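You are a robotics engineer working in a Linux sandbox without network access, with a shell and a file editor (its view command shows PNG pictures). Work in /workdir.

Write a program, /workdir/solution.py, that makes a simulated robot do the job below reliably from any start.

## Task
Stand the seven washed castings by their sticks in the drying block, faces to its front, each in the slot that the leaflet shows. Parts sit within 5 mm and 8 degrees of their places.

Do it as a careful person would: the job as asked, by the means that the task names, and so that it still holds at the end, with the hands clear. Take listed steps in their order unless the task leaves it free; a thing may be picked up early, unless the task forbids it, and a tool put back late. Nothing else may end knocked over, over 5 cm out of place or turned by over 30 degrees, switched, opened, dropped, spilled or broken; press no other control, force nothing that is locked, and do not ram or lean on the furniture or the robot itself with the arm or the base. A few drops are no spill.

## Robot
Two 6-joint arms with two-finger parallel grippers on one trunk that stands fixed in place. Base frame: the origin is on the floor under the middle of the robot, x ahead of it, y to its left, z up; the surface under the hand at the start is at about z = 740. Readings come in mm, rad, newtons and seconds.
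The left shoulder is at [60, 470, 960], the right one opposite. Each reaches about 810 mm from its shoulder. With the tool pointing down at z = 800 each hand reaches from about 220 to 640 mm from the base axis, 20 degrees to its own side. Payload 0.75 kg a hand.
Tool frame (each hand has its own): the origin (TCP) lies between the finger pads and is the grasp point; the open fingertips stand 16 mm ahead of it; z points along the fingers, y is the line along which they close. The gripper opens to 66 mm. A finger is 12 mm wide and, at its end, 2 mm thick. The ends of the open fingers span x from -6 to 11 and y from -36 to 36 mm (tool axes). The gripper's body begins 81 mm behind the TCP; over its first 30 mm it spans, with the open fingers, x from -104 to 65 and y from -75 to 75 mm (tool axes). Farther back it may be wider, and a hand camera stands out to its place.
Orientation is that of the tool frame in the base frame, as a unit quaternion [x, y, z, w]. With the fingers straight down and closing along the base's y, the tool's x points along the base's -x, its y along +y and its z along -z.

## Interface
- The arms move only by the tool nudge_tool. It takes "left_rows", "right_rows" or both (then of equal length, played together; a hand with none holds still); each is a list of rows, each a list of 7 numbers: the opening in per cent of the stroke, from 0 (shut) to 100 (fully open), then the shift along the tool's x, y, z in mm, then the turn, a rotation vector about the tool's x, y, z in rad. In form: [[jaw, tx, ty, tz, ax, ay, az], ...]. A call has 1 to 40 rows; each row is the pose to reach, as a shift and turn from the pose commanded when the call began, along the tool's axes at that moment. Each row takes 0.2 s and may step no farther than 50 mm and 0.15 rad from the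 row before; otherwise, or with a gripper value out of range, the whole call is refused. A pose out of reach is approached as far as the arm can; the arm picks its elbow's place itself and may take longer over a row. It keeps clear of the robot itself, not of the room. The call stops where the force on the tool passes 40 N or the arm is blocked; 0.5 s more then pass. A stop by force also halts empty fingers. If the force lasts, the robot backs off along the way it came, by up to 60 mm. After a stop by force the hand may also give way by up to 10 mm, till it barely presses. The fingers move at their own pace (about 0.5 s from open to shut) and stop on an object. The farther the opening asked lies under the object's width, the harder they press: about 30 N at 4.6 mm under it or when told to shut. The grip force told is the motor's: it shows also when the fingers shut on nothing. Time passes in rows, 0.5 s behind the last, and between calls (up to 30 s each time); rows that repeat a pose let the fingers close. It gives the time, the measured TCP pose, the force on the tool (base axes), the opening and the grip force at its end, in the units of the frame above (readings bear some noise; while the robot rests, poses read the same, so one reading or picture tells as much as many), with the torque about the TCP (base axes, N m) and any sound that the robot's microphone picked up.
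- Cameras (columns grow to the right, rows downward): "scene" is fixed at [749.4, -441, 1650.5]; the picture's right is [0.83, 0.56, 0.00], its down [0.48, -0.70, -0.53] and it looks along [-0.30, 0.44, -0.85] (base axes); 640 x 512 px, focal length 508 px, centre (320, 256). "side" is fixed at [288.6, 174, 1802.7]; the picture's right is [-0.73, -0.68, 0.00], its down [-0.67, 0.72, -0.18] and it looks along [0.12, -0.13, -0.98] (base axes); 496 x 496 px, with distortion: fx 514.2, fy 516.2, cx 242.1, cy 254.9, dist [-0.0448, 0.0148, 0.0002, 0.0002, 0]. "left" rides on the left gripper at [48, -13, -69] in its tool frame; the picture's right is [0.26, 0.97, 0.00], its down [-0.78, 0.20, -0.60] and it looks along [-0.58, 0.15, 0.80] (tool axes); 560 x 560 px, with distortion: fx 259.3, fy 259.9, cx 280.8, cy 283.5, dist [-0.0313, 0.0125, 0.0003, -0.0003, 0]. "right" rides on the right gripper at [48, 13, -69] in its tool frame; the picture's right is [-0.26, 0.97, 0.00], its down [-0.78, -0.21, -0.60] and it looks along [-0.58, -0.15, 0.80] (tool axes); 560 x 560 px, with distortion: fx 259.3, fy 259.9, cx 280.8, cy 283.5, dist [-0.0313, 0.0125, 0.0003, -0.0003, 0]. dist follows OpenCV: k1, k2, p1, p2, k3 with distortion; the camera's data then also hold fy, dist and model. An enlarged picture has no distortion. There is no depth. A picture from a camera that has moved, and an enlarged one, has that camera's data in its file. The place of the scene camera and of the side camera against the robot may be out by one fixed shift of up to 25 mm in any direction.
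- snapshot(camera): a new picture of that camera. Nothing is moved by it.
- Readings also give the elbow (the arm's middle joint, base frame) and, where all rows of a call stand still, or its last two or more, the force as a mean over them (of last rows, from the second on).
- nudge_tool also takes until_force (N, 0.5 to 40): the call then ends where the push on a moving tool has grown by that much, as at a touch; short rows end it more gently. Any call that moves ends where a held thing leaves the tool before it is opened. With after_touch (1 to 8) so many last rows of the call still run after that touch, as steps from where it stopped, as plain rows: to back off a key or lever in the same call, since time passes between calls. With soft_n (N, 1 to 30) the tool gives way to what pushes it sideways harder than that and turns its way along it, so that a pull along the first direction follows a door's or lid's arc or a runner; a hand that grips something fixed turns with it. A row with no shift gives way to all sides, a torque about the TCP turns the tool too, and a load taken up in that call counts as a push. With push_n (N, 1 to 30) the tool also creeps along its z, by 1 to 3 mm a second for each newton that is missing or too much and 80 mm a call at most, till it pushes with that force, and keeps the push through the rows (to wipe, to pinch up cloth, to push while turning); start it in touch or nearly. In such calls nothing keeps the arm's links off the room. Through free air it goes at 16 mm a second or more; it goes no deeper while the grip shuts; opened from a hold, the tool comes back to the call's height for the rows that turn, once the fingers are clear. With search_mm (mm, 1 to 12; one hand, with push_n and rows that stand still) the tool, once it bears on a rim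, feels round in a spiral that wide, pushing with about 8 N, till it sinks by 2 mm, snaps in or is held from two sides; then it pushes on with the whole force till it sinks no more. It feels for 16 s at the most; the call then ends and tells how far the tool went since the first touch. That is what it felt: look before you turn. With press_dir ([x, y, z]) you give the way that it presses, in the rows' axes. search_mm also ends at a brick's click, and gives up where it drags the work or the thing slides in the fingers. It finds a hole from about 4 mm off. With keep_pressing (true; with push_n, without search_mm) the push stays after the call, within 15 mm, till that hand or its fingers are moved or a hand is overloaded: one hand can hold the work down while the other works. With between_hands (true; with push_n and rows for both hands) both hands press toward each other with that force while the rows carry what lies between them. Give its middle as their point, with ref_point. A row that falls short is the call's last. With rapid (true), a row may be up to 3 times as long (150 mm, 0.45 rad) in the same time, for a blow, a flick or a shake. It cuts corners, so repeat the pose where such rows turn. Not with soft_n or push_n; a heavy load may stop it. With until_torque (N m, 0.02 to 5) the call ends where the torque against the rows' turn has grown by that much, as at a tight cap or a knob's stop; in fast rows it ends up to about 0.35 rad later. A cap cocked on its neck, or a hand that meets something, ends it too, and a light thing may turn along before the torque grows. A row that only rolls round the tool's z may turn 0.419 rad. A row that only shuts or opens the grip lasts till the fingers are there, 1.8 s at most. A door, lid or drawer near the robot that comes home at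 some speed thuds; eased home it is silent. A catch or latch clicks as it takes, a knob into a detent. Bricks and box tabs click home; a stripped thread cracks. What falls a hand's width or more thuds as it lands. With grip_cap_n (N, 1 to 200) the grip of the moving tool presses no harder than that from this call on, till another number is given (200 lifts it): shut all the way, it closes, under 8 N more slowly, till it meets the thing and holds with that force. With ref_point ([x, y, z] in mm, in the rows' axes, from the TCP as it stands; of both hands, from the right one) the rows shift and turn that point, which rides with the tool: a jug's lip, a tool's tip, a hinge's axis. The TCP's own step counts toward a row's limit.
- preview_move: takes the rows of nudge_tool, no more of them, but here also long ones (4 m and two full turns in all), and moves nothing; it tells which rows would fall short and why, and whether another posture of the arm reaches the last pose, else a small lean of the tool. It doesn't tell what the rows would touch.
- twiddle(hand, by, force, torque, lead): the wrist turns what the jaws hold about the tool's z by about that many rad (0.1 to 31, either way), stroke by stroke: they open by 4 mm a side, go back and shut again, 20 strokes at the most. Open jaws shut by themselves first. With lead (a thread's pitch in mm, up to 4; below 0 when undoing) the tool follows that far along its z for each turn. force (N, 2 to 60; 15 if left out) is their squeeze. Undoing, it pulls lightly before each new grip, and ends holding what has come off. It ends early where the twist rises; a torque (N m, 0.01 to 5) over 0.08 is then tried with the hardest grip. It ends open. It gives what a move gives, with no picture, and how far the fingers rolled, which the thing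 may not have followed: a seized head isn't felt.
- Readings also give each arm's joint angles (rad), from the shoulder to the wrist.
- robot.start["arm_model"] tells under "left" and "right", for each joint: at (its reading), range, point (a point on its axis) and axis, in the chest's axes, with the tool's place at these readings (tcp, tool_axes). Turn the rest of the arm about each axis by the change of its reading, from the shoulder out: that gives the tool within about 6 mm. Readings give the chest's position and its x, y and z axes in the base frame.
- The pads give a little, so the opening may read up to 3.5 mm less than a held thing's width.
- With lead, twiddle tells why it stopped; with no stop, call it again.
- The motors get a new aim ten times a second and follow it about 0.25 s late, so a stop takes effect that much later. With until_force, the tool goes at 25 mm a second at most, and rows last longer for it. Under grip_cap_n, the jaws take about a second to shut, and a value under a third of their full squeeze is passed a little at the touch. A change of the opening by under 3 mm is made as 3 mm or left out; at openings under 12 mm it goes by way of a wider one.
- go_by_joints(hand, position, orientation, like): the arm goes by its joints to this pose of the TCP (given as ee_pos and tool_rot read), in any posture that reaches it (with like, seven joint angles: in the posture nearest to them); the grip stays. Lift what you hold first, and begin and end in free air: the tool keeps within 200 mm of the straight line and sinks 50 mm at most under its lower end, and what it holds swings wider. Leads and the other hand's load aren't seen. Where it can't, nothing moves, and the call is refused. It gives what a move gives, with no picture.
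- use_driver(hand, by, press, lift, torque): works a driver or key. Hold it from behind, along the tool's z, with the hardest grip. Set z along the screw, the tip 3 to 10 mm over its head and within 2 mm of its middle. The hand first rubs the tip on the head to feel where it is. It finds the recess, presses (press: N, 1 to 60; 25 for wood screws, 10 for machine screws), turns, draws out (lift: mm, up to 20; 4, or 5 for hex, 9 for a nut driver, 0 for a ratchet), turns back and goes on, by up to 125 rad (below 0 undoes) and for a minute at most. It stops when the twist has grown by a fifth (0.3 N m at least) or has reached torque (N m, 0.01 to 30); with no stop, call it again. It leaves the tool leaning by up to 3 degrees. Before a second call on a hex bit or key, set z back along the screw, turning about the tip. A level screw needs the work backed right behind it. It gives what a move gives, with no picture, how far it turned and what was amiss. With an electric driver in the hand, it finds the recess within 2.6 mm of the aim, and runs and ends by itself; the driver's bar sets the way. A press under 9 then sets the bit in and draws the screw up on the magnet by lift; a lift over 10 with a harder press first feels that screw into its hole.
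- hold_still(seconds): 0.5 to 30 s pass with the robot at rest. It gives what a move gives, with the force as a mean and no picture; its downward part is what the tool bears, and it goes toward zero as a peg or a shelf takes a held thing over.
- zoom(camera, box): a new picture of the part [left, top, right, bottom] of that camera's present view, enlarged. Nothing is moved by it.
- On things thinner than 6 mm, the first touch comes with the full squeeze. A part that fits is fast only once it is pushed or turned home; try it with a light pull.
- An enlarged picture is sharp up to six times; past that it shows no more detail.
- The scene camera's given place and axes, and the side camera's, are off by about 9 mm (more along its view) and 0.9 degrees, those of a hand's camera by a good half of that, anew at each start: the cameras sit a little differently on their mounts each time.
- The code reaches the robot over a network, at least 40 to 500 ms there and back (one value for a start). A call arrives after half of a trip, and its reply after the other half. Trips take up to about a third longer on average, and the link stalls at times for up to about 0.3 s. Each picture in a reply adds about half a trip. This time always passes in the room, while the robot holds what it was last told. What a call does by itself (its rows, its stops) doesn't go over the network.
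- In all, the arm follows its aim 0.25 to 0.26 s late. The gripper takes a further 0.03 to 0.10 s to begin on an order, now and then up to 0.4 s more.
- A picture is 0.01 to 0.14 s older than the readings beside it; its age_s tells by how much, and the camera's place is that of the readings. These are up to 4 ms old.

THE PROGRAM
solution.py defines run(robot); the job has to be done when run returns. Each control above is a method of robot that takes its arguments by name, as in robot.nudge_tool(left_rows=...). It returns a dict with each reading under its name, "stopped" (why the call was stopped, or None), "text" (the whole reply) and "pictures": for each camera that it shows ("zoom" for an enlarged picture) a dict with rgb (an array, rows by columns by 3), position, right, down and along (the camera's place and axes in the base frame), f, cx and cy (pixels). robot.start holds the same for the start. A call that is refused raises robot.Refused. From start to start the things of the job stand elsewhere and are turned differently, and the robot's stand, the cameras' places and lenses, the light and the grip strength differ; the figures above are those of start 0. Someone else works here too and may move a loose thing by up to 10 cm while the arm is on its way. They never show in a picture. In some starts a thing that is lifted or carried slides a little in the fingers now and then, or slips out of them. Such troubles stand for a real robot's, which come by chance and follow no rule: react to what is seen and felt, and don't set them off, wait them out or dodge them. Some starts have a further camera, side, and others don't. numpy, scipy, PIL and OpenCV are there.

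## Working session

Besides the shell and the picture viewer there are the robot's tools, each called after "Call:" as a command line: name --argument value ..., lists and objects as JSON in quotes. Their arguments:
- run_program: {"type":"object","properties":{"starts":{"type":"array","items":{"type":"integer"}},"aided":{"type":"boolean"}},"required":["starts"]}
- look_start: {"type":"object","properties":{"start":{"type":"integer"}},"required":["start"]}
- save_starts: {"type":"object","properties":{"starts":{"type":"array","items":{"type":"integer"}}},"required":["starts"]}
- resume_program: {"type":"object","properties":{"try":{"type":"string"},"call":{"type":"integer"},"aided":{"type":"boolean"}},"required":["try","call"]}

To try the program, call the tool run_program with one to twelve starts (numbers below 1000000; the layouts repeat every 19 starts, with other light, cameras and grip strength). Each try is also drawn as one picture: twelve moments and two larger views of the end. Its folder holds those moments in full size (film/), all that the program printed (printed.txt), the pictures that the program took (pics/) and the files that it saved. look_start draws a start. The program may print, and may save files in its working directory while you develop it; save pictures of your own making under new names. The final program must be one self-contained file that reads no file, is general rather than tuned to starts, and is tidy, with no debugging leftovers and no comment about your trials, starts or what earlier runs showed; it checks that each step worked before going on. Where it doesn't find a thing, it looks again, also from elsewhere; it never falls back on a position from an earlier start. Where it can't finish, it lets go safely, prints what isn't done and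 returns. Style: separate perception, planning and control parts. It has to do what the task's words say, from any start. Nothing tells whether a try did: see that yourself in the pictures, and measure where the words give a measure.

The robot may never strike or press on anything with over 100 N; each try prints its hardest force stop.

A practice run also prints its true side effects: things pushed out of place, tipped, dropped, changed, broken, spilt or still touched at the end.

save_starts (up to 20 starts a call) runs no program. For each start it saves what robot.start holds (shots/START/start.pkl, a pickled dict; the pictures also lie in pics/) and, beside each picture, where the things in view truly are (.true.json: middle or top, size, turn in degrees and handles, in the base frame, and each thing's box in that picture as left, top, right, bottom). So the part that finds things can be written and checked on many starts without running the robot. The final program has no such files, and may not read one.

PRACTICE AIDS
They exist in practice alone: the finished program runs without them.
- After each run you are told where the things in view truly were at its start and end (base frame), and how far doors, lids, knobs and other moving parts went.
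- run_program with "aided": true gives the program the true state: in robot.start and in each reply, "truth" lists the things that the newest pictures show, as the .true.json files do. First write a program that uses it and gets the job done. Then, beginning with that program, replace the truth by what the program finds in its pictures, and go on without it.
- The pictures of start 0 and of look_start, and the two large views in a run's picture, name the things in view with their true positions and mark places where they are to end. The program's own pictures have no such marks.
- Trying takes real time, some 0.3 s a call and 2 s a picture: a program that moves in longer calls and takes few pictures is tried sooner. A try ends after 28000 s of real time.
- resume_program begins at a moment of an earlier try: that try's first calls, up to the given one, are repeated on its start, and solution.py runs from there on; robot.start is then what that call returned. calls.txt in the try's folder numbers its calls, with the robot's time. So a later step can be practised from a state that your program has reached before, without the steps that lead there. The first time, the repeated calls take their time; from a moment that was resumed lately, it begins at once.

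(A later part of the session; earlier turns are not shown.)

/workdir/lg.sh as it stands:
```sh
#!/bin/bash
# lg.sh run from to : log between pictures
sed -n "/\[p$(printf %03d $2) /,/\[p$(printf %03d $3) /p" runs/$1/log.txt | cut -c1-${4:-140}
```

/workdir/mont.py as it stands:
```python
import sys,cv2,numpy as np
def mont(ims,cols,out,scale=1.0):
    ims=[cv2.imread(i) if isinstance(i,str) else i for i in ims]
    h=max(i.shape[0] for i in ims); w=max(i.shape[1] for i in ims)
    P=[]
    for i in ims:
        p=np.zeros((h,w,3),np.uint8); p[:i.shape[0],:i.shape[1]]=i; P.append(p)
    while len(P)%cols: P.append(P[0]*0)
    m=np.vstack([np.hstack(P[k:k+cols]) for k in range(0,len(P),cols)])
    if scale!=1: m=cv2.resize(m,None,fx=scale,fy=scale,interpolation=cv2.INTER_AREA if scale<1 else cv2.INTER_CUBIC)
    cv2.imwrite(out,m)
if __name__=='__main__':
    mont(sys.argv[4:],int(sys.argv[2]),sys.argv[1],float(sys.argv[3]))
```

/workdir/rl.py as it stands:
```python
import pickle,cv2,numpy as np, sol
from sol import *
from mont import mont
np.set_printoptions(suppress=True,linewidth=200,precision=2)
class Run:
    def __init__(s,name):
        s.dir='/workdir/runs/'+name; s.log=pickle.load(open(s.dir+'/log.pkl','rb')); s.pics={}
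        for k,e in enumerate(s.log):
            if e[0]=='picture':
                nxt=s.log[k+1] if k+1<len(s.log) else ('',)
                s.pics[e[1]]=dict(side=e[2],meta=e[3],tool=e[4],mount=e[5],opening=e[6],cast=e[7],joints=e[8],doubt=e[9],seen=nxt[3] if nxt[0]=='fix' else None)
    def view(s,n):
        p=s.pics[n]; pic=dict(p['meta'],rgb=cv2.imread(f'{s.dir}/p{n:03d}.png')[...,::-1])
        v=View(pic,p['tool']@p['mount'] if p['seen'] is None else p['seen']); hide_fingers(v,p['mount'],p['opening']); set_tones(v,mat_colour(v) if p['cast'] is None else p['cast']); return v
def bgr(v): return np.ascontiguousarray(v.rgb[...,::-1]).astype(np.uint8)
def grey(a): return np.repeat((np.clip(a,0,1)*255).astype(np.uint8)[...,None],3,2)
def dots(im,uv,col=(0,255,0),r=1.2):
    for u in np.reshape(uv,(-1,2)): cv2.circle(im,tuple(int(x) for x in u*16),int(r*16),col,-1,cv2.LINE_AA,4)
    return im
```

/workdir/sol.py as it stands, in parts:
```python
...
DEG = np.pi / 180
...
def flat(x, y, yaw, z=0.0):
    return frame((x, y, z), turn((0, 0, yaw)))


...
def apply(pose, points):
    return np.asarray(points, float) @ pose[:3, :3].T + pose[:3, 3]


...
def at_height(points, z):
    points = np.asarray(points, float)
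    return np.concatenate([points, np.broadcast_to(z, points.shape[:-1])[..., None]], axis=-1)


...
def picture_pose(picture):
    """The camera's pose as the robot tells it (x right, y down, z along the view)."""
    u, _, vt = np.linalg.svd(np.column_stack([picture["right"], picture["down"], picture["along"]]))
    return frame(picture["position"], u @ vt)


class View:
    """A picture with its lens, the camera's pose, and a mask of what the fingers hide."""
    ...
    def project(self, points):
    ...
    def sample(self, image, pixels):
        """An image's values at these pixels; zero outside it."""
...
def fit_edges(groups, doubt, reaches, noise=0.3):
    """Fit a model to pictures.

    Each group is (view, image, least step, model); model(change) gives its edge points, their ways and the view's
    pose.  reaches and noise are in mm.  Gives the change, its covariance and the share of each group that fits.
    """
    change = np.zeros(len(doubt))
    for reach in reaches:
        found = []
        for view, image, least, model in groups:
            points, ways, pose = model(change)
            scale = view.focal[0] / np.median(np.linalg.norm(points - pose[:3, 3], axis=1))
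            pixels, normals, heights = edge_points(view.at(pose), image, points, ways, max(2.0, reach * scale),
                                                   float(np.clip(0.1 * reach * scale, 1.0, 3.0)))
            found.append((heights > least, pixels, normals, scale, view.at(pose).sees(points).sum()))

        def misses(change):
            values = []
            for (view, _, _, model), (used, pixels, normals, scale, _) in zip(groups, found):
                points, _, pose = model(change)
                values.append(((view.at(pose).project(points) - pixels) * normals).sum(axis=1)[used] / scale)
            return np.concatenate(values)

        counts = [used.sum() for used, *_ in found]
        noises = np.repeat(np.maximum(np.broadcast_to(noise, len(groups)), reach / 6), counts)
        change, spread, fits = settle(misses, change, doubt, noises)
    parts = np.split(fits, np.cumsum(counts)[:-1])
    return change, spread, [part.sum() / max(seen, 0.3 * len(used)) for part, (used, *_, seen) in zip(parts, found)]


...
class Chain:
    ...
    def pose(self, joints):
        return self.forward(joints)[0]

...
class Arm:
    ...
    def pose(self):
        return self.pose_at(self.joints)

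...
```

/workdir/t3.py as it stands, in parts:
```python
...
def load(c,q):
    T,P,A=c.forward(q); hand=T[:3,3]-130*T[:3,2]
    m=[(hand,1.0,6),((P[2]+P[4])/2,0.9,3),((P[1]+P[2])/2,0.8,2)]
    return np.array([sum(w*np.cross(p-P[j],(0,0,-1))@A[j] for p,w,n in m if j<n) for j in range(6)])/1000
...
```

```bash
cd /workdir && ./lg.sh 025_start128 179 182 170 | tail -32; echo;  ./lg.sh 025_start103 52 67 170 | grep -v "^  t=\|miss \[" | tail -50
```

```text
  [p179 right f=259 tcp [ -12.6 -115.4  844.8]]
standing [ 0.24 -0.2   0.58  2.02 -2.92  0.8 ] 0.77
MOVE 4 left 50 25 None
  t=1034.6 right tcp [ -40.  -440.5  966.9] o 23.9 F [-5.1, -0.9, -1.0] e [ 1 -5 19 -4 -9  0]  
      miss [ -3  -4   8   0 -12  -5] turn [-147   13  -68   57  173 -173]
  t=1037.1 left tcp [-51.  394.  880.8] o 23.9 F [-4.2, -0.4, -0.2] e [ 2 -3 12  3 -6  2]  
      miss [-2 -5  0  6  2  0] turn [-68 161 -32  -7  46 -58]
  t=1039.7 left tcp [-14.9 394.2 814. ] o 23.9 F [-3.3, 0.0, 2.0] e [ 1  4  8  3  4 -1]  
      miss [ 0  4 -5  2  5 -3] turn [ -1  79 -39  -3 -40  -3]
  [p180 left f=259 tcp [-14.9 394.5 814.4]]
learn left [ 0.38 -1.56 -0.46  0.2  -0.32 -0.16] 0 [1.15 0.78 0.47 0.25 0.44 0.11]
fit casting [-56.7 395.  761. ] [-0.  0. -0.] [array([0.57, 0.98])]
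  t=1042.4 left tcp [  0.1 394.7 783.4] o 23.9 F [-3.8, 0.3, 1.3] e [ 2  2  9  0 -1  1]  
      miss [ 0 -1  0  1 -3 -1] turn [ -5  69 -35  -1 -34  -2]
  [p181 left f=259 tcp [ -0.3 394.6 783.4]]
learn left [-0.06 -0.06  0.31  0.07 -0.05 -0.04] 0 [0.83 0.74 0.41 0.29 0.4  0.13]
fit casting [-56.6 394.9 761. ] [ 0.   0.  -0.1] [array([0.14, 0.98])]
  t=1044.7 left tcp [ -0.6 394.8 773. ] o 23.9 F [-1.6, -0.1, 1.5] e [-1  0  9 -1  1  3]  
      miss [ 0 -2  1  1  1  2] turn [  0  25  -2   0 -19  -1]
  t=1045.9 left tcp [ -4.3 399.3 777.6] o 23.9 F [4.3, -1.1, -3.0] e [ 2 39  0  4 -8 -4]  
      miss [ 0 -2  0  2 -1 -4] turn [ -7 -13  11 -14  14  12]
  t=1047.7 left tcp [ -0.6 393.5 769.2] o 23.9 F [-3.1, -0.1, 1.9] e [-1  7  4 -3  5  1]  
      miss [ 3  7 -5  1  4 -2] turn [  6  18 -10  10 -15  -8]
pick miss [0.04 1.31 0.12] [ 0.07 -0.33  0.22]
bow to -0.2
  t=1050.3 left tcp [  1.4 392.8 768.6] o 9.4 F [-2.4, 0.5, 2.1] e [-1  9  0 -1  0  1]  
  t=1051.3 left tcp [  1.4 392.8 768.6] o 9.0 F [-2.5, 0.7, 1.2] e [-1  9  0 -1  0  1]  
  [p182 left f=665 tcp [  1.1 392.9 768.6]]

learn left [-3.02 -0.27  0.17 -0.07 -0.1  -0.02] 1 [3.65 1.38 0.9  0.26 0.72 0.08]
  [p058 left f=259 tcp [-93.7 229.8 949.6]]
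  [p059 left f=475 tcp [-89.2  78.9 949.1]]
learn left [-3.83  0.12 -0.19 -0.06 -0.52 -0.  ] 1 [3.43 1.47 0.91 0.27 0.68 0.08]
  [p060 left f=259 tcp [-90.4  78.7 949.3]]
  [p061 right f=475 tcp [ -87.9 -380.5  951.6]]
learn right [-0.79 -0.59  0.2   0.23 -0.17  0.  ] 0 [3.9  2.85 1.08 0.54 0.77 0.11]
  [p062 right f=259 tcp [ -88.  -380.2  951.9]]
  [p063 right f=475 tcp [ -90.8 -228.5  949.6]]
learn right [-2.25  0.79 -0.88  0.01 -0.42 -0.02] 1 [3.45 1.45 0.85 0.27 0.68 0.08]
  [p064 right f=259 tcp [ -90.9 -227.8  949.2]]
  [p065 right f=475 tcp [-90.2 -80.1 949.7]]
learn right [-3.16  0.29 -0.65 -0.08 -0.7  -0.02] 1 [3.28 1.38 0.88 0.25 0.64 0.08]
  [p066 right f=259 tcp [-90.2 -80.2 949.7]]
block shares [0.95 0.85 1.   1.   0.89 0.96 0.9  0.93 0.95]
standing [0. 0. 0. 0. 0. 0.] 0.0
standing [0. 0. 0. 0. 0. 0.] 0.0
standing [0. 0. 0. 0. 0. 0.] 0.0
standing [0. 0. 0. 0. 0. 0.] 0.0
standing [0. 0. 0. 0. 0. 0.] 0.0
standing [0. 0. 0. 0. 0. 0.] 0.0
standing [0. 0. 0. 0. 0. 0.] 0.0
standing [0. 0. 0. 0. 0. 0.] 0.0
standing [ 3.88  0.04 -0.33 -1.11  0.69 -1.17] 0.1
standing [-2.04  0.45 -0.11 -1.27 -0.25  0.97] 0.27
standing [ 5.39 -1.25 -0.6  -6.94 -0.32 -4.3 ] 0.4
standing [-0.26 -0.47 -0.05  0.2   0.11 -1.97] 0.12
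standing [-1.8  -0.32  0.54 -5.43 -1.04 -1.9 ] 0.13
standing [ 0.51  1.65  0.07  0.1  -0.21 -7.45] 0.37
match bridge face 0.76 [ -56.22 -277.22] 0
match left-hand stone wall 0.4 [-102.29 -443.29] 24
match brick portal 0.74 [-57.09 263.91] 0
match stone portal 0.62 [-54.32 394.68] 0
match right-hand stone wall 0.56 [-104.29 -443.29] 24
match right-hand brick wall 0.46 [-54.29 264.71] 0
match left-hand brick wall 0.46 [-54.29 264.71] 0
match right-hand brick wall 0.29 [-56.29 394.71] 0
match left-hand brick wall 0.29 [-56.29 394.71] 0
match right-hand brick wall 0.18 [-100.29 -443.29] 24
match left-hand brick wall 0.18 [-100.29 -443.29] 24
match left-hand stone wall 0.41 [-100.29 -447.29] 30
match right-hand stone wall 0.59 [-100.29 -449.29] 30
match right-hand brick wall 0.2 [ -98.29 -447.29] 30
match left-hand brick wall 0.2 [ -98.29 -447.29] 30
match left-hand stone wall 0.2 [ -90.29 -329.29] -40
match right-hand brick wall 0.29 [-100.29 -457.29] 35
match left-hand brick wall 0.19 [  -2.29 -341.29] 90
scene [68.27 -0.15] [0, 2, 3] {6: array([ -56., -277.,  761.]), 5: array([-57., 264., 761.]), 4: array([-54., 395., 761.]), 1: array([-100., -449.,  790.])}
MOVE 1 right 50 25 None
  [p067 right f=259 tcp [ -65.3 -428.3  824.3]]
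```

```bash
cd /workdir && sed -n '/\[p120 /,/EVENT/p' runs/025_start124/log.txt | cut -c1-150 | grep -v "  miss \[" | head -60; sed -n '/\[p069 /,/EVENT/p' runs/025_start125/log.txt; sed -n '/\[p182 /,/EVENT/p' runs/025_start128/log.txt; sed -n '/\[p067 /,/EVENT/p' runs/025_start103/log.txt; python mont.py v/a.png 3 0.8 runs/025_start125/p069.png runs/025_start128/p182.png runs/025_start103/p067.png
```

```text
  [p120 left f=259 tcp [ -1.6 265.2 781.6]]
learn left [ 0.47 -0.06  0.16  0.08 -0.04 -0.03] 1 [0.69 0.52 0.37 0.19 0.36 0.11]
fit casting [-56.7 265.  761. ] [-0.  0.  0.] [array([0.3 , 0.98])]
  t=666.0 left tcp [ -1.2 265.9 769.2] o 23.8 F [-1.0, 0.1, 1.9] e [-8 26 -4  3 10 -8]  
  t=667.8 left tcp [ -6.3 273.  772.1] o 23.8 F [4.1, -1.4, -3.9] e [ -6  61   0   5  -7 -18]  
  t=669.6 left tcp [  0.8 265.8 766.8] o 23.8 F [-4.2, 1.9, 2.0] e [-9 24  8  1  0 -9]  
pick miss [-1.42 -0.79  2.53] [-0.18  0.2  -0.24]
  t=671.4 left tcp [ -6.5 269.8 773.5] o 23.8 F [4.3, -1.2, -2.7] e [ -1  60   3  11  -9 -12]  
  t=673.2 left tcp [ -2.9 265.3 767.2] o 23.8 F [-4.0, 2.4, 1.9] e [-7 24  9  3  5 -4]  
pick miss [ 2.39 -0.29  2.05] [-0.28 -0.61 -0.22]
  t=675.0 left tcp [ -4.9 272.1 773.6] o 23.8 F [3.4, -1.3, -3.6] e [ -8  62   3  12  -8 -16]  
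  t=676.8 left tcp [ -1.9 265.7 767.3] o 23.8 F [-3.5, 2.0, 2.3] e [-10  24   8   4   5  -5]  
pick miss [ 1.37 -0.69  1.96] [-0.15 -0.5  -0.13]
  t=678.6 left tcp [ -3.9 270.7 774.8] o 23.8 F [4.8, -1.7, -3.7] e [ -5  62  -4  12  -1 -16]  
  t=680.4 left tcp [ -2.  265.1 767.3] o 23.8 F [-1.6, 1.1, 2.2] e [-8 23  8  3  4 -1]  
pick miss [ 1.46 -0.1   1.97] [-0.26 -0.39 -0.11]
  t=682.2 left tcp [ -4.8 270.6 773.1] o 23.8 F [4.0, -2.1, -3.1] e [-2 60  0  8 -9 -9]  
  t=684.0 left tcp [ -2.1 265.3 767.3] o 23.8 F [-4.2, 2.5, 1.7] e [-8 23  9  4  3 -3]  
pick miss [ 1.56 -0.29  1.97] [-0.12 -0.39 -0.02]
  t=685.9 left tcp [ -4.5 272.5 773.1] o 23.8 F [4.7, -1.6, -3.7] e [ -4  63  -1   6  -7 -15]  
  t=687.6 left tcp [ -2.4 265.6 767.7] o 23.8 F [-3.7, 2.0, 2.6] e [-10  23   8   6   6  -4]  
pick miss [ 1.89 -0.59  1.55] [-0.12 -0.61 -0.02]
  t=689.5 left tcp [ -4.6 271.1 774. ] o 23.8 F [4.3, -2.4, -2.8] e [ -4  62  -2  12  -5 -17]  
  t=691.3 left tcp [ -2.7 265.8 767.2] o 23.8 F [-3.4, 2.1, 2.0] e [-8 25  8  3  9 -6]  
pick miss [ 2.19 -0.85  2.06] [-0.27 -0.62  0.36]
  t=693.1 left tcp [ -4.3 272.3 773.9] o 23.8 F [3.5, -1.4, -3.0] e [ -6  61  -2  10  -5 -15]  
  t=694.9 left tcp [ -1.9 265.2 767.4] o 23.8 F [-3.1, 1.0, 1.8] e [-6 24  6 -1  9  0]  
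pick miss [ 1.37 -0.24  1.88] [-0.46 -0.4   0.05]
EVENT the fingers don't get down to the brick portal's stick
  [p069 left f=259 tcp [-13.2  11.6 848.8]]
standing [-0.7  -1.36  1.96  5.1  -3.87  1.38] 0.67
EVENT the brick portal doesn't seem to stand in its slot
  [p182 left f=665 tcp [  1.1 392.9 768.6]]
held [ 0.2  -0.16 -0.    0.01  0.    0.61 -0.01] [0.5 1. ] True
EVENT the stone portal's stick isn't between the fingers
  [p067 right f=259 tcp [ -65.3 -428.3  824.3]]
fit casting [ -96.3 -449.4  789. ] [ 4.5 21.3 36.8] [array([0.26, 0.04]), array([0.04, 0.05]), array([0.32, 0.05])]
EVENT the right-hand stone wall isn't where it was
```

View /workdir/v/a.png

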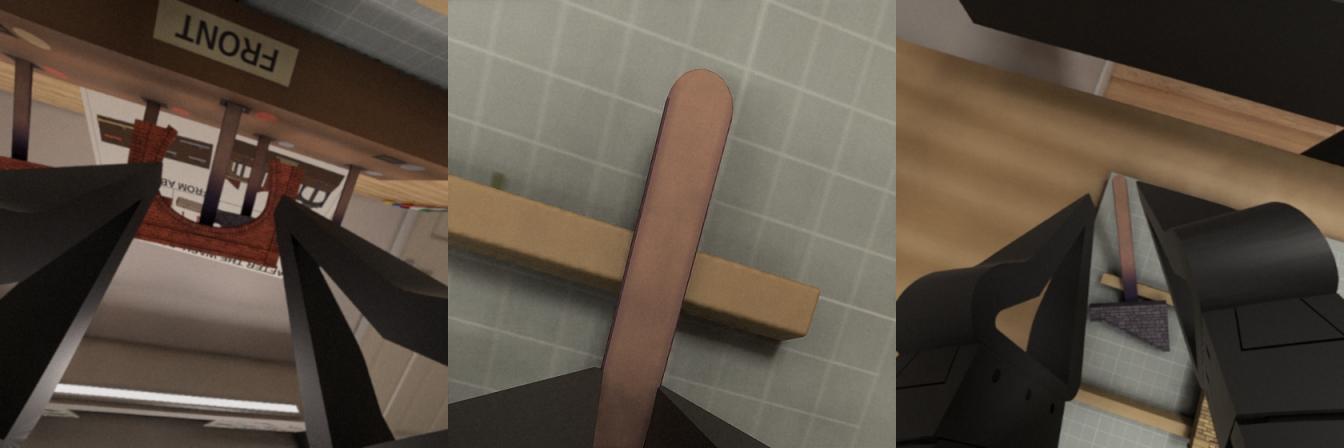

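```bash
cd /workdir && sed -n '/\[p067 /,/\[p100 /p' runs/025_start103/log.txt | grep "^EVENT\|^scene\|^MOVE\|^fit casting\|^lay\|^held\|match right-hand stone" | cut -c1-200; cat runs/02[35]*/log.txt | grep "^held" | sed 's/.*\] \[//' | python -c "
import sys,re,collections
c=collections.Counter()
for l in sys.stdin:
    a,b=map(float,re.findall(r'\d\.?\d*',l)[:2])
    if min(a,b)<0.75: c[(round(a,1),round(b,1),l.split()[-1])]+=1
    else: c['good']+=1
print(sorted(c.items(),key=str))"
```

```text
fit casting [ -96.3 -449.4  789. ] [ 4.5 21.3 36.8] [array([0.26, 0.04]), array([0.04, 0.05]), array([0.32, 0.05])]
EVENT the right-hand stone wall isn't where it was
match right-hand stone wall 0.61 [-104.29 -443.29] 24
scene [68.39 -0.02] [0, 2, 3] {6: array([ -56., -277.,  761.]), 5: array([-57., 264., 761.]), 4: array([-56., 395., 761.]), 1: array([-104., -443.,  790.])}
MOVE 1 right 50 25 None
fit casting [-101.8 -438.5  781.2] [ 4.4 14.7 22.5] [array([0.78, 0.89]), array([0.72, 0.68]), array([0.78, 0.89])]
fit casting [-102.1 -439.6  784.3] [ 3.6 16.2 22.6] [array([0.74, 0.96]), array([0.82, 0.95]), array([0.74, 0.96])]
held [-0.22  0.08  0.    0.    0.   -0.65  0.17] [0.94 0.6 ] True
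held [-0.01 -0.05  0.    0.14 -0.04 -0.01  0.11] [0.97 0.92] True
lay down [ -52. -400.  761.] 24.927293268806363 [0. 0. 0.] [   5.29 -400.02  767.64]
held [-0.   -0.03  0.    0.11 -0.1   0.19  0.15] [1.   0.72] True
MOVE 1 right 50 25 None
fit casting [ -49.6 -400.8  761. ] [0. 0. 0.] [array([0.87, 0.86]), array([0.  , 0.43])]
fit casting [ -49.6 -400.8  761. ] [ 0.   0.  -0.1] [array([0.8 , 0.89]), array([0.36, 0.59])]
held [-0.    0.6  -0.   -0.01  0.   -0.4  -0.04] [0.88 1.  ] True
held [ 0.   -0.21 -0.   -0.04 -0.35 -0.11  0.06] [1. 1.] True
held [ 0.   -0.22  0.   -0.02 -0.32 -0.05  0.01] [0.88 0.95] True
held [-0.   -0.26  0.    0.01 -0.4  -0.04  0.02] [0.88 1.  ] True
MOVE 5 left 50 25 None
fit casting [-56.7 265.  761. ] [-0.  0. -0.] [array([0.74, 0.98])]
fit casting [-56.7 265.  761. ] [0. 0. 0.] [array([0.83, 0.99])]
held [ 0.14 -0.08 -0.    0.    0.    1.37 -0.17] [0.85 0.88] True
held [ 0.   -0.42 -0.    0.   -0.63 -0.68  0.05] [0.94 1.  ] True
held [-0.   -0.39 -0.    0.03 -0.56 -0.82  0.03] [0.82 1.  ] True
[('good', 915), ((0.0, 0.9, '0.89]'), 1), ((0.4, 0.6, '0.56]'), 1), ((0.5, 1.0, 'True'), 1), ((0.6, 0.9, 'True'), 1), ((0.6, 1.0, 'True'), 2), ((0.7, 0.2, 'True'), 1), ((0.7, 0.5, '0.48]'), 1), ((0.7, 0.6, 'True'), 1), ((0.7, 0.8, '0.76]'), 1), ((0.7, 0.8, 'True'), 2), ((0.7, 0.9, '0.95]'), 1), ((0.7, 0.9, '0.9]'), 1), ((0.7, 0.9, 'True'), 5), ((0.7, 0.9, ']'), 1), ((0.7, 1.0, ']'), 1), ((0.8, 0.5, '0.48]'), 1), ((0.8, 0.5, ']'), 1), ((0.8, 0.6, 'True'), 3), ((0.8, 0.7, '0.67]'), 1), ((0.8, 0.7, '0.68]'), 1), ((0.8, 0.7, '0.71]'), 1), ((0.8, 0.7, 'True'), 2), ((0.9, 0.1, '0.15]'), 1), ((0.9, 0.2, '0.21]'), 1), ((0.9, 0.3, '0.29]'), 1), ((0.9, 0.4, '0.42]'), 1), ((0.9, 0.5, '0.48]'), 1), ((0.9, 0.5, 'True'), 2), ((0.9, 0.6, 'True'), 5), ((0.9, 0.7, '0.67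]'), 1), ((0.9, 0.7, '0.68]'), 2), ((0.9, 0.7, 'True'), 7), ((0.9, 0.7, ']'), 1), ((1.0, 0.1, 'True'), 3), ((1.0, 0.2, '0.21]'), 1), ((1.0, 0.2, '0.2]'), 1), ((1.0, 0.2, 'True'), 3), ((1.0, 0.3, '0.33]'), 1), ((1.0, 0.3, '0.35]'), 1), ((1.0, 0.3, 'True'), 3), ((1.0, 0.4, '0.38]'), 1), ((1.0, 0.4, 'True'), 3), ((1.0, 0.4, ']'), 1), ((1.0, 0.5, ']'), 1), ((1.0, 0.6, '0.62]'), 1), ((1.0, 0.6, '0.6]'), 1), ((1.0, 0.6, 'True'), 4), ((1.0, 0.6, ']'), 1), ((1.0, 0.7, '0.65]'), 2), ((1.0, 0.7, '0.68]'), 1), ((1.0, 0.7, '0.69]'), 1), ((1.0, 0.7, '0.74]'), 2), ((1.0, 0.7, 'True'), 10), ((1.0, 0.7, ']'), 1)]
```

```bash
cd /workdir && grep -n "^MOVE\|^EVENT\|^scene" runs/018_start103/log.txt | cut -c1-140 | tail -22; awk '/^MOVE 6/{n=NR} /\[p[0-9]/{if(n&&NR-n<12)print n,$0}' runs/018_start103/log.txt
```

```text
1367:EVENT survey incomplete
1414:scene [68.35  0.01] [0, 1, 2, 3, 4, 5] {}
1415:EVENT survey incomplete
1462:scene [68.33  0.01] [0, 1, 2, 3, 4, 5] {}
1463:EVENT survey incomplete
1464:EVENT no move
1501:EVENT survey incomplete
1548:scene [68.34  0.01] [0, 1, 2, 3, 4, 5] {}
1549:EVENT survey incomplete
1596:scene [68.34 -0.01] [0, 1, 2, 3, 4, 5] {}
1597:EVENT survey incomplete
1598:EVENT no move
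1635:EVENT survey incomplete
1682:scene [68.32 -0.02] [0, 1, 2, 3, 4, 5] {}
1683:EVENT survey incomplete
1730:scene [68.32 -0.02] [0, 1, 2, 3, 4, 5] {}
1731:EVENT survey incomplete
1732:EVENT no move
1769:EVENT survey incomplete
1806:EVENT survey incomplete
1853:scene [68.32  0.03] [0, 1, 2, 3, 4, 5] {}
1854:EVENT survey incomplete
657   [p092 right f=259 tcp [ -15.8 -277.7  814. ]]
713   [p099 right f=259 tcp [ -11.1 -280.8  814. ]]
713   [p100 right f=259 tcp [   2.3 -280.6  782.9]]
945   [p131 right f=259 tcp [ -45.4 -270.1  814.2]]
1004   [p139 right f=259 tcp [ -10.9 -281.1  813.9]]
1004   [p140 right f=259 tcp [   5.9 -280.   782.5]]
1125   [p162 right f=259 tcp [ -12.  -278.5  814.4]]
1203   [p175 right f=259 tcp [ -28.9 -294.7  814.5]]
1203   [p176 right f=259 tcp [ -10.3 -295.5  785.6]]
1253   [p181 right f=259 tcp [ -11.2 -300.6  815.3]]
1253   [p182 right f=259 tcp [   3.4 -300.7  781.7]]
```

```bash
cd /workdir && python mont.py v/a.png 4 0.65 runs/018_start103/p092.png runs/018_start103/p139.png runs/018_start103/p162.png runs/018_start103/p175.png runs/018_start103/p176.png runs/018_start103/p181.png runs/018_start103/p182.png runs/018_start103/p174.png
```

```text
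(no output)
```

View /workdir/v/a.png

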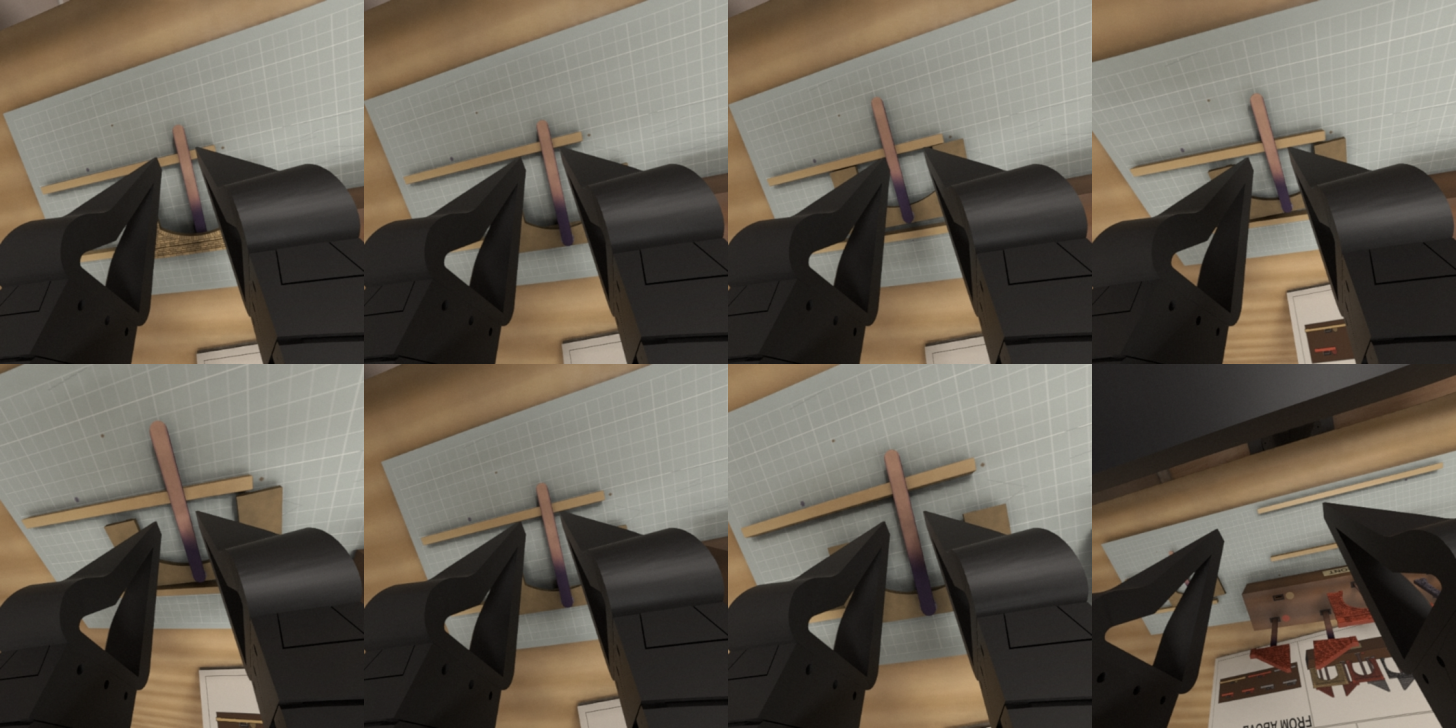

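```bash
cd /workdir && ls shots/3 shots/3/pics; python - <<'EOF'
import json,glob
d=json.load(open(sorted(glob.glob('shots/3/pics/*scene.true.json'))[0]))
print(json.dumps(d)[:1800])
EOF
```

```text
shots/3:
pics
start.pkl

shots/3/pics:
000_left.json
000_left.png
000_left.true.json
000_right.json
000_right.png
000_right.true.json
000_scene.json
000_scene.png
000_scene.true.json
000_side.json
000_side.png
000_side.true.json
{"time_s": 0.0, "things": [{"name": "drying block", "centre": [445.0, -3.0, 771.0], "size": [360.0, 80.0, 40.0], "yaw": -91.0, "tilt": 0, "foot_top_z": [751.0, 791.0], "box": [276, 188, 432, 302]}, {"name": "washed stone portal", "centre": [385.0, 393.0, 764.0], "size": [93.0, 121.0, 9.0], "yaw": -91.0, "tilt": 0, "foot_top_z": [760.0, 769.0], "box": [183, 142, 238, 181]}, {"name": "washed brick portal", "centre": [381.0, 263.0, 764.0], "size": [103.0, 115.0, 8.0], "yaw": -91.0, "tilt": 0, "foot_top_z": [760.0, 768.0], "box": [219, 171, 278, 216]}, {"name": "washed bridge face", "centre": [374.0, -279.0, 764.0], "size": [126.0, 115.0, 8.0], "yaw": -91.0, "tilt": 0, "foot_top_z": [760.0, 768.0], "box": [438, 343, 479, 398]}, {"name": "washed left-hand stone wall", "centre": [328.0, -83.0, 764.0], "size": [56.0, 129.0, 9.0], "yaw": -91.0, "tilt": 0, "foot_top_z": [760.0, 769.0], "box": [309, 295, 344, 340]}, {"name": "washed right-hand stone wall", "centre": [380.0, -410.0, 764.0], "size": [56.0, 129.0, 9.0], "yaw": -91.0, "tilt": 0, "foot_top_z": [760.0, 769.0], "box": [461, 386, 517, 446]}, {"name": "washed left-hand brick wall", "centre": [330.0, 127.0, 764.0], "size": [56.0, 129.0, 9.0], "yaw": -91.0, "tilt": 0, "foot_top_z": [760.0, 769.0], "box": [239, 231, 297, 271]}, {"name": "washed right-hand brick wall", "centre": [329.0, 16.0, 764.0], "size":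 [56.0, 129.0, 9.0], "yaw": -91.0, "tilt": 0, "foot_top_z": [760.0, 769.0], "box": [273, 257, 324, 304]}, {"name": "long work board", "centre": [377.0, -2.0, 750.0], "size": [900.0, 230.0, 20.0], "yaw": -91.0, "tilt": 0, "foot_top_z": [740.0, 760.0], "box": [148, 134, 546, 492]}]}
```

```bash
cd /workdir && cat > t24.py <<'EOF'
import pickle,json,numpy as np,cv2,sol
from sol import *
ims=[]
for i in range(19):
    st=pickle.load(open(f'shots/{i}/start.pkl','rb')); p=st['pictures']['scene']; v=View(p,picture_pose(p))
    b=[t for t in json.load(open(f'shots/{i}/pics/000_scene.true.json'))['things'] if 'board' in t['name']][0]
    B=flat(*b['centre'][:2],(b['yaw']+90)*DEG)
    g=np.moveaxis(np.mgrid[390:0:-1.2,230:-230:-1.2],0,-1)
    im=v.sample(v.rgb,v.project(apply(B,at_height(g,742.))))[...,::-1].astype(np.uint8).copy(); cv2.putText(im,str(i),(3,20),0,.7,(0,0,255),2); ims.append(im)
ims.append(ims[0]*0)
cv2.imwrite('v/a.png',np.vstack([np.hstack(ims[k:k+5]) for k in range(0,20,5)]))
EOF
python t24.py
```

```text
(no output)
```

View /workdir/v/a.png

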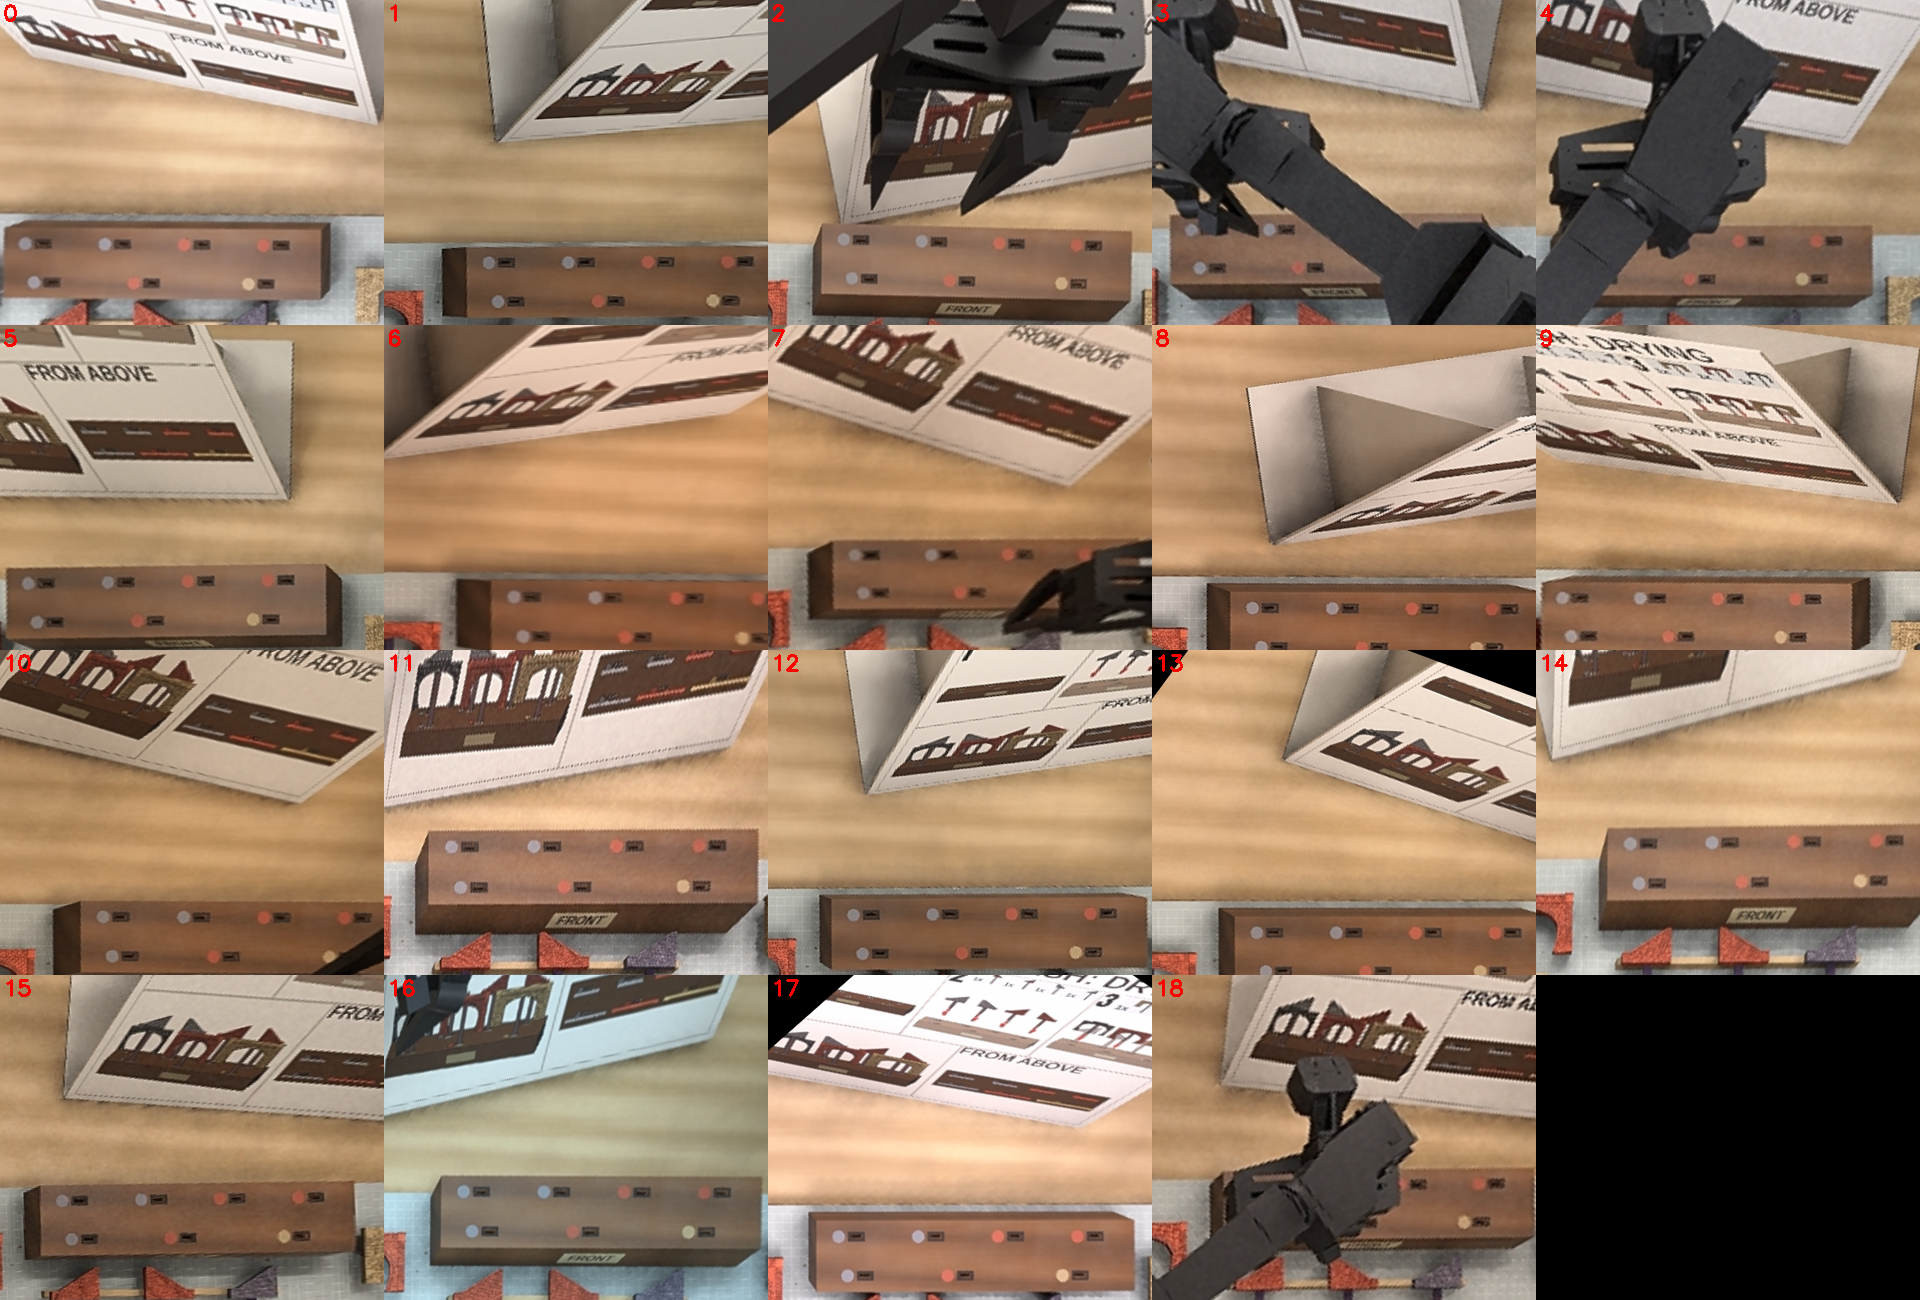

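Call:
look_start --start 14

```text
t: 0.0
left_ee_pos: [353.6, 223.8, 1057.2]
left_tool_rot: [0.001, 1.0, 0.004, -0.003]
left_contact_force: [0.4, 0.6, -0.3]
left_ft_torque: [0.0, -0.02, -0.05]
left_opening: 66.0
left_finger_force: 0.0
left_joint angles: [0.698, 0.087, 0.0, 1.473, 0.0, 1.592, 0.696]
left_elbow: [124.9, 414.9, 1253.9]
right_ee_pos: [353.8, -17.1, 1002.8]
right_tool_rot: [-0.001, 1.0, -0.006, -0.004]
right_contact_force: [0.6, -0.1, -0.7]
right_ft_torque: [-0.01, 0.01, -0.02]
right_opening: 66.0
right_finger_force: 0.1
right_joint angles: [0.995, 0.761, 0.0, 0.586, 0.002, 1.808, 0.993]
right_elbow: [195.9, -260.0, 1135.8]
chest position: [-0.0, -0.0, 960.0]
chest axes: [[1.0, 0.0, 0.0], [0.0, 1.0, 0.0], [0.0, 0.0, 1.0]]
pictures: runs/026_start14/pics/000_scene.png, runs/026_start14/pics/000_right.png, runs/026_start14/pics/000_left.png, runs/026_start14/pics/000_side.png
```

```bash
cd /workdir && cat > t25.py <<'EOF'
import glob,os,cv2,numpy as np
from rl import *
ims=[]
for s in range(112,131):
    d=sorted(glob.glob(f'runs/02[35]_start{s}'))[-1]
    if s==121: d='runs/018_start102'
    r=Run(os.path.basename(d))
    # rectify an upright plane behind the block from the low, level looks
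    n=[n for n,p in r.pics.items() if p['meta']['f']<300 and p.get('opening',0)>45 and abs(r.view(n).pose[2,2])<0.5] 
    if not n: print(s,'none'); continue
    v=min((r.view(k) for k in n[:7]),key=lambda v:abs(v.pose[1,3]))
    im=cv2.rotate(v.rgb[...,::-1].astype(np.uint8),cv2.ROTATE_180)[190:480,70:490].copy(); cv2.putText(im,str(s%19),(3,20),0,.7,(0,0,255),2); ims.append(im)
while len(ims)%4: ims.append(ims[0]*0)
cv2.imwrite('v/a.png',np.vstack([np.hstack(ims[k:k+4]) for k in range(0,len(ims),4)]))
EOF
python t25.py
```

```text
118 none
```

View /workdir/runs/026_start14/pics/000_scene.png

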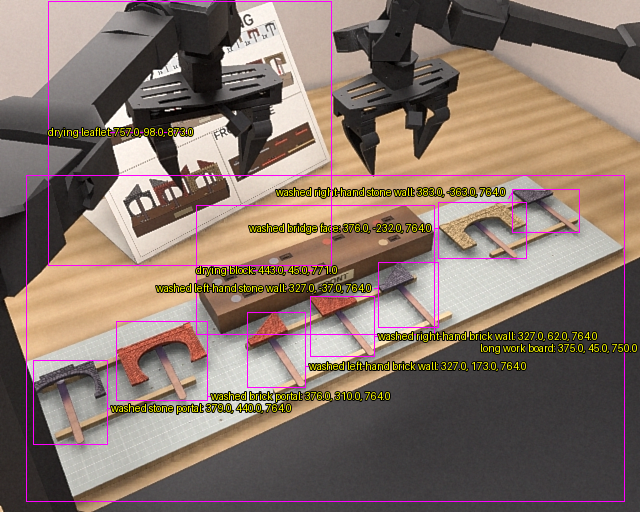

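View /workdir/v/a.png

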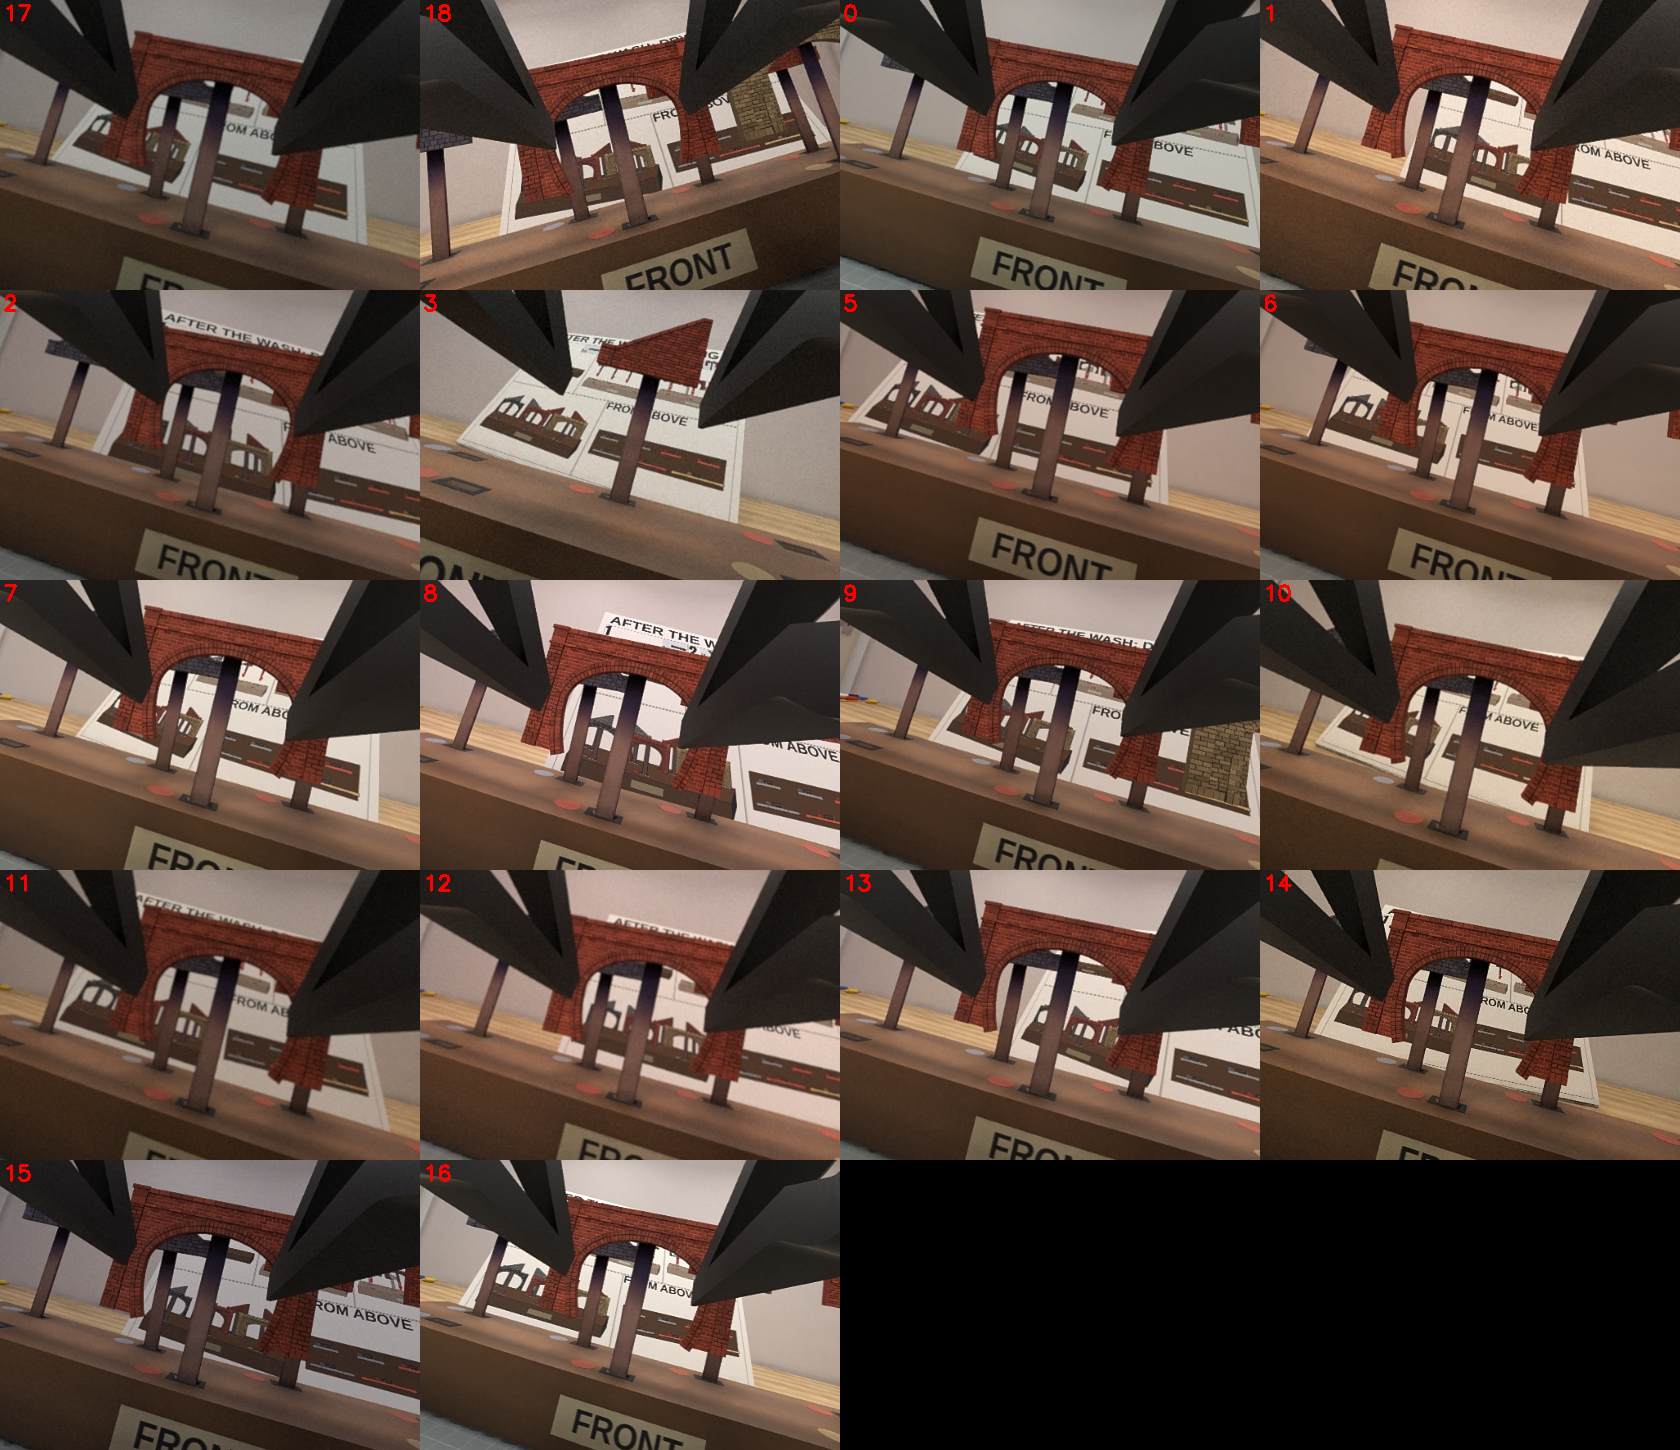

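```bash
cd /workdir && ls runs | head -12; ls runs/001*/pics runs/002*/pics runs/003*/pics 2>/dev/null | grep -v json | head -40; ls v | head -60; ls runs/025_start120/pics | head -5
```

```text
002_start11
003_start11
004_start11
005_start11
006_start0
006_start1
006_start2
006_start3
006_start4
006_start5
006_start6
006_start7
runs/002_start11/pics:
000_left.png
000_right.png
000_scene.png
000_side.png

runs/003_start11/pics:
000_left.png
000_right.png
000_scene.png
000_side.png
001_zoom.png
002_zoom.png
003_zoom.png
004_zoom.png
005_zoom.png
006_zoom.png
007_zoom.png
008_zoom.png
C11.pkl
R.pkl
R18.pkl
a.png
avg.pkl
b.png
blk.pkl
cams.pkl
cs.pkl
fing.pkl
m.png
mounts.pkl
o.png
o1.png
sc0.png
sc12.png
sc18.png
sc6.png
tb.txt
truth.txt
000_left.json
000_left.png
000_right.json
000_right.png
000_scene.json
```

```bash
cd /workdir && python mont.py v/a.png 4 0.6 runs/003_start11/pics/00[1-8]_zoom.png
```

```text
(no output)
```

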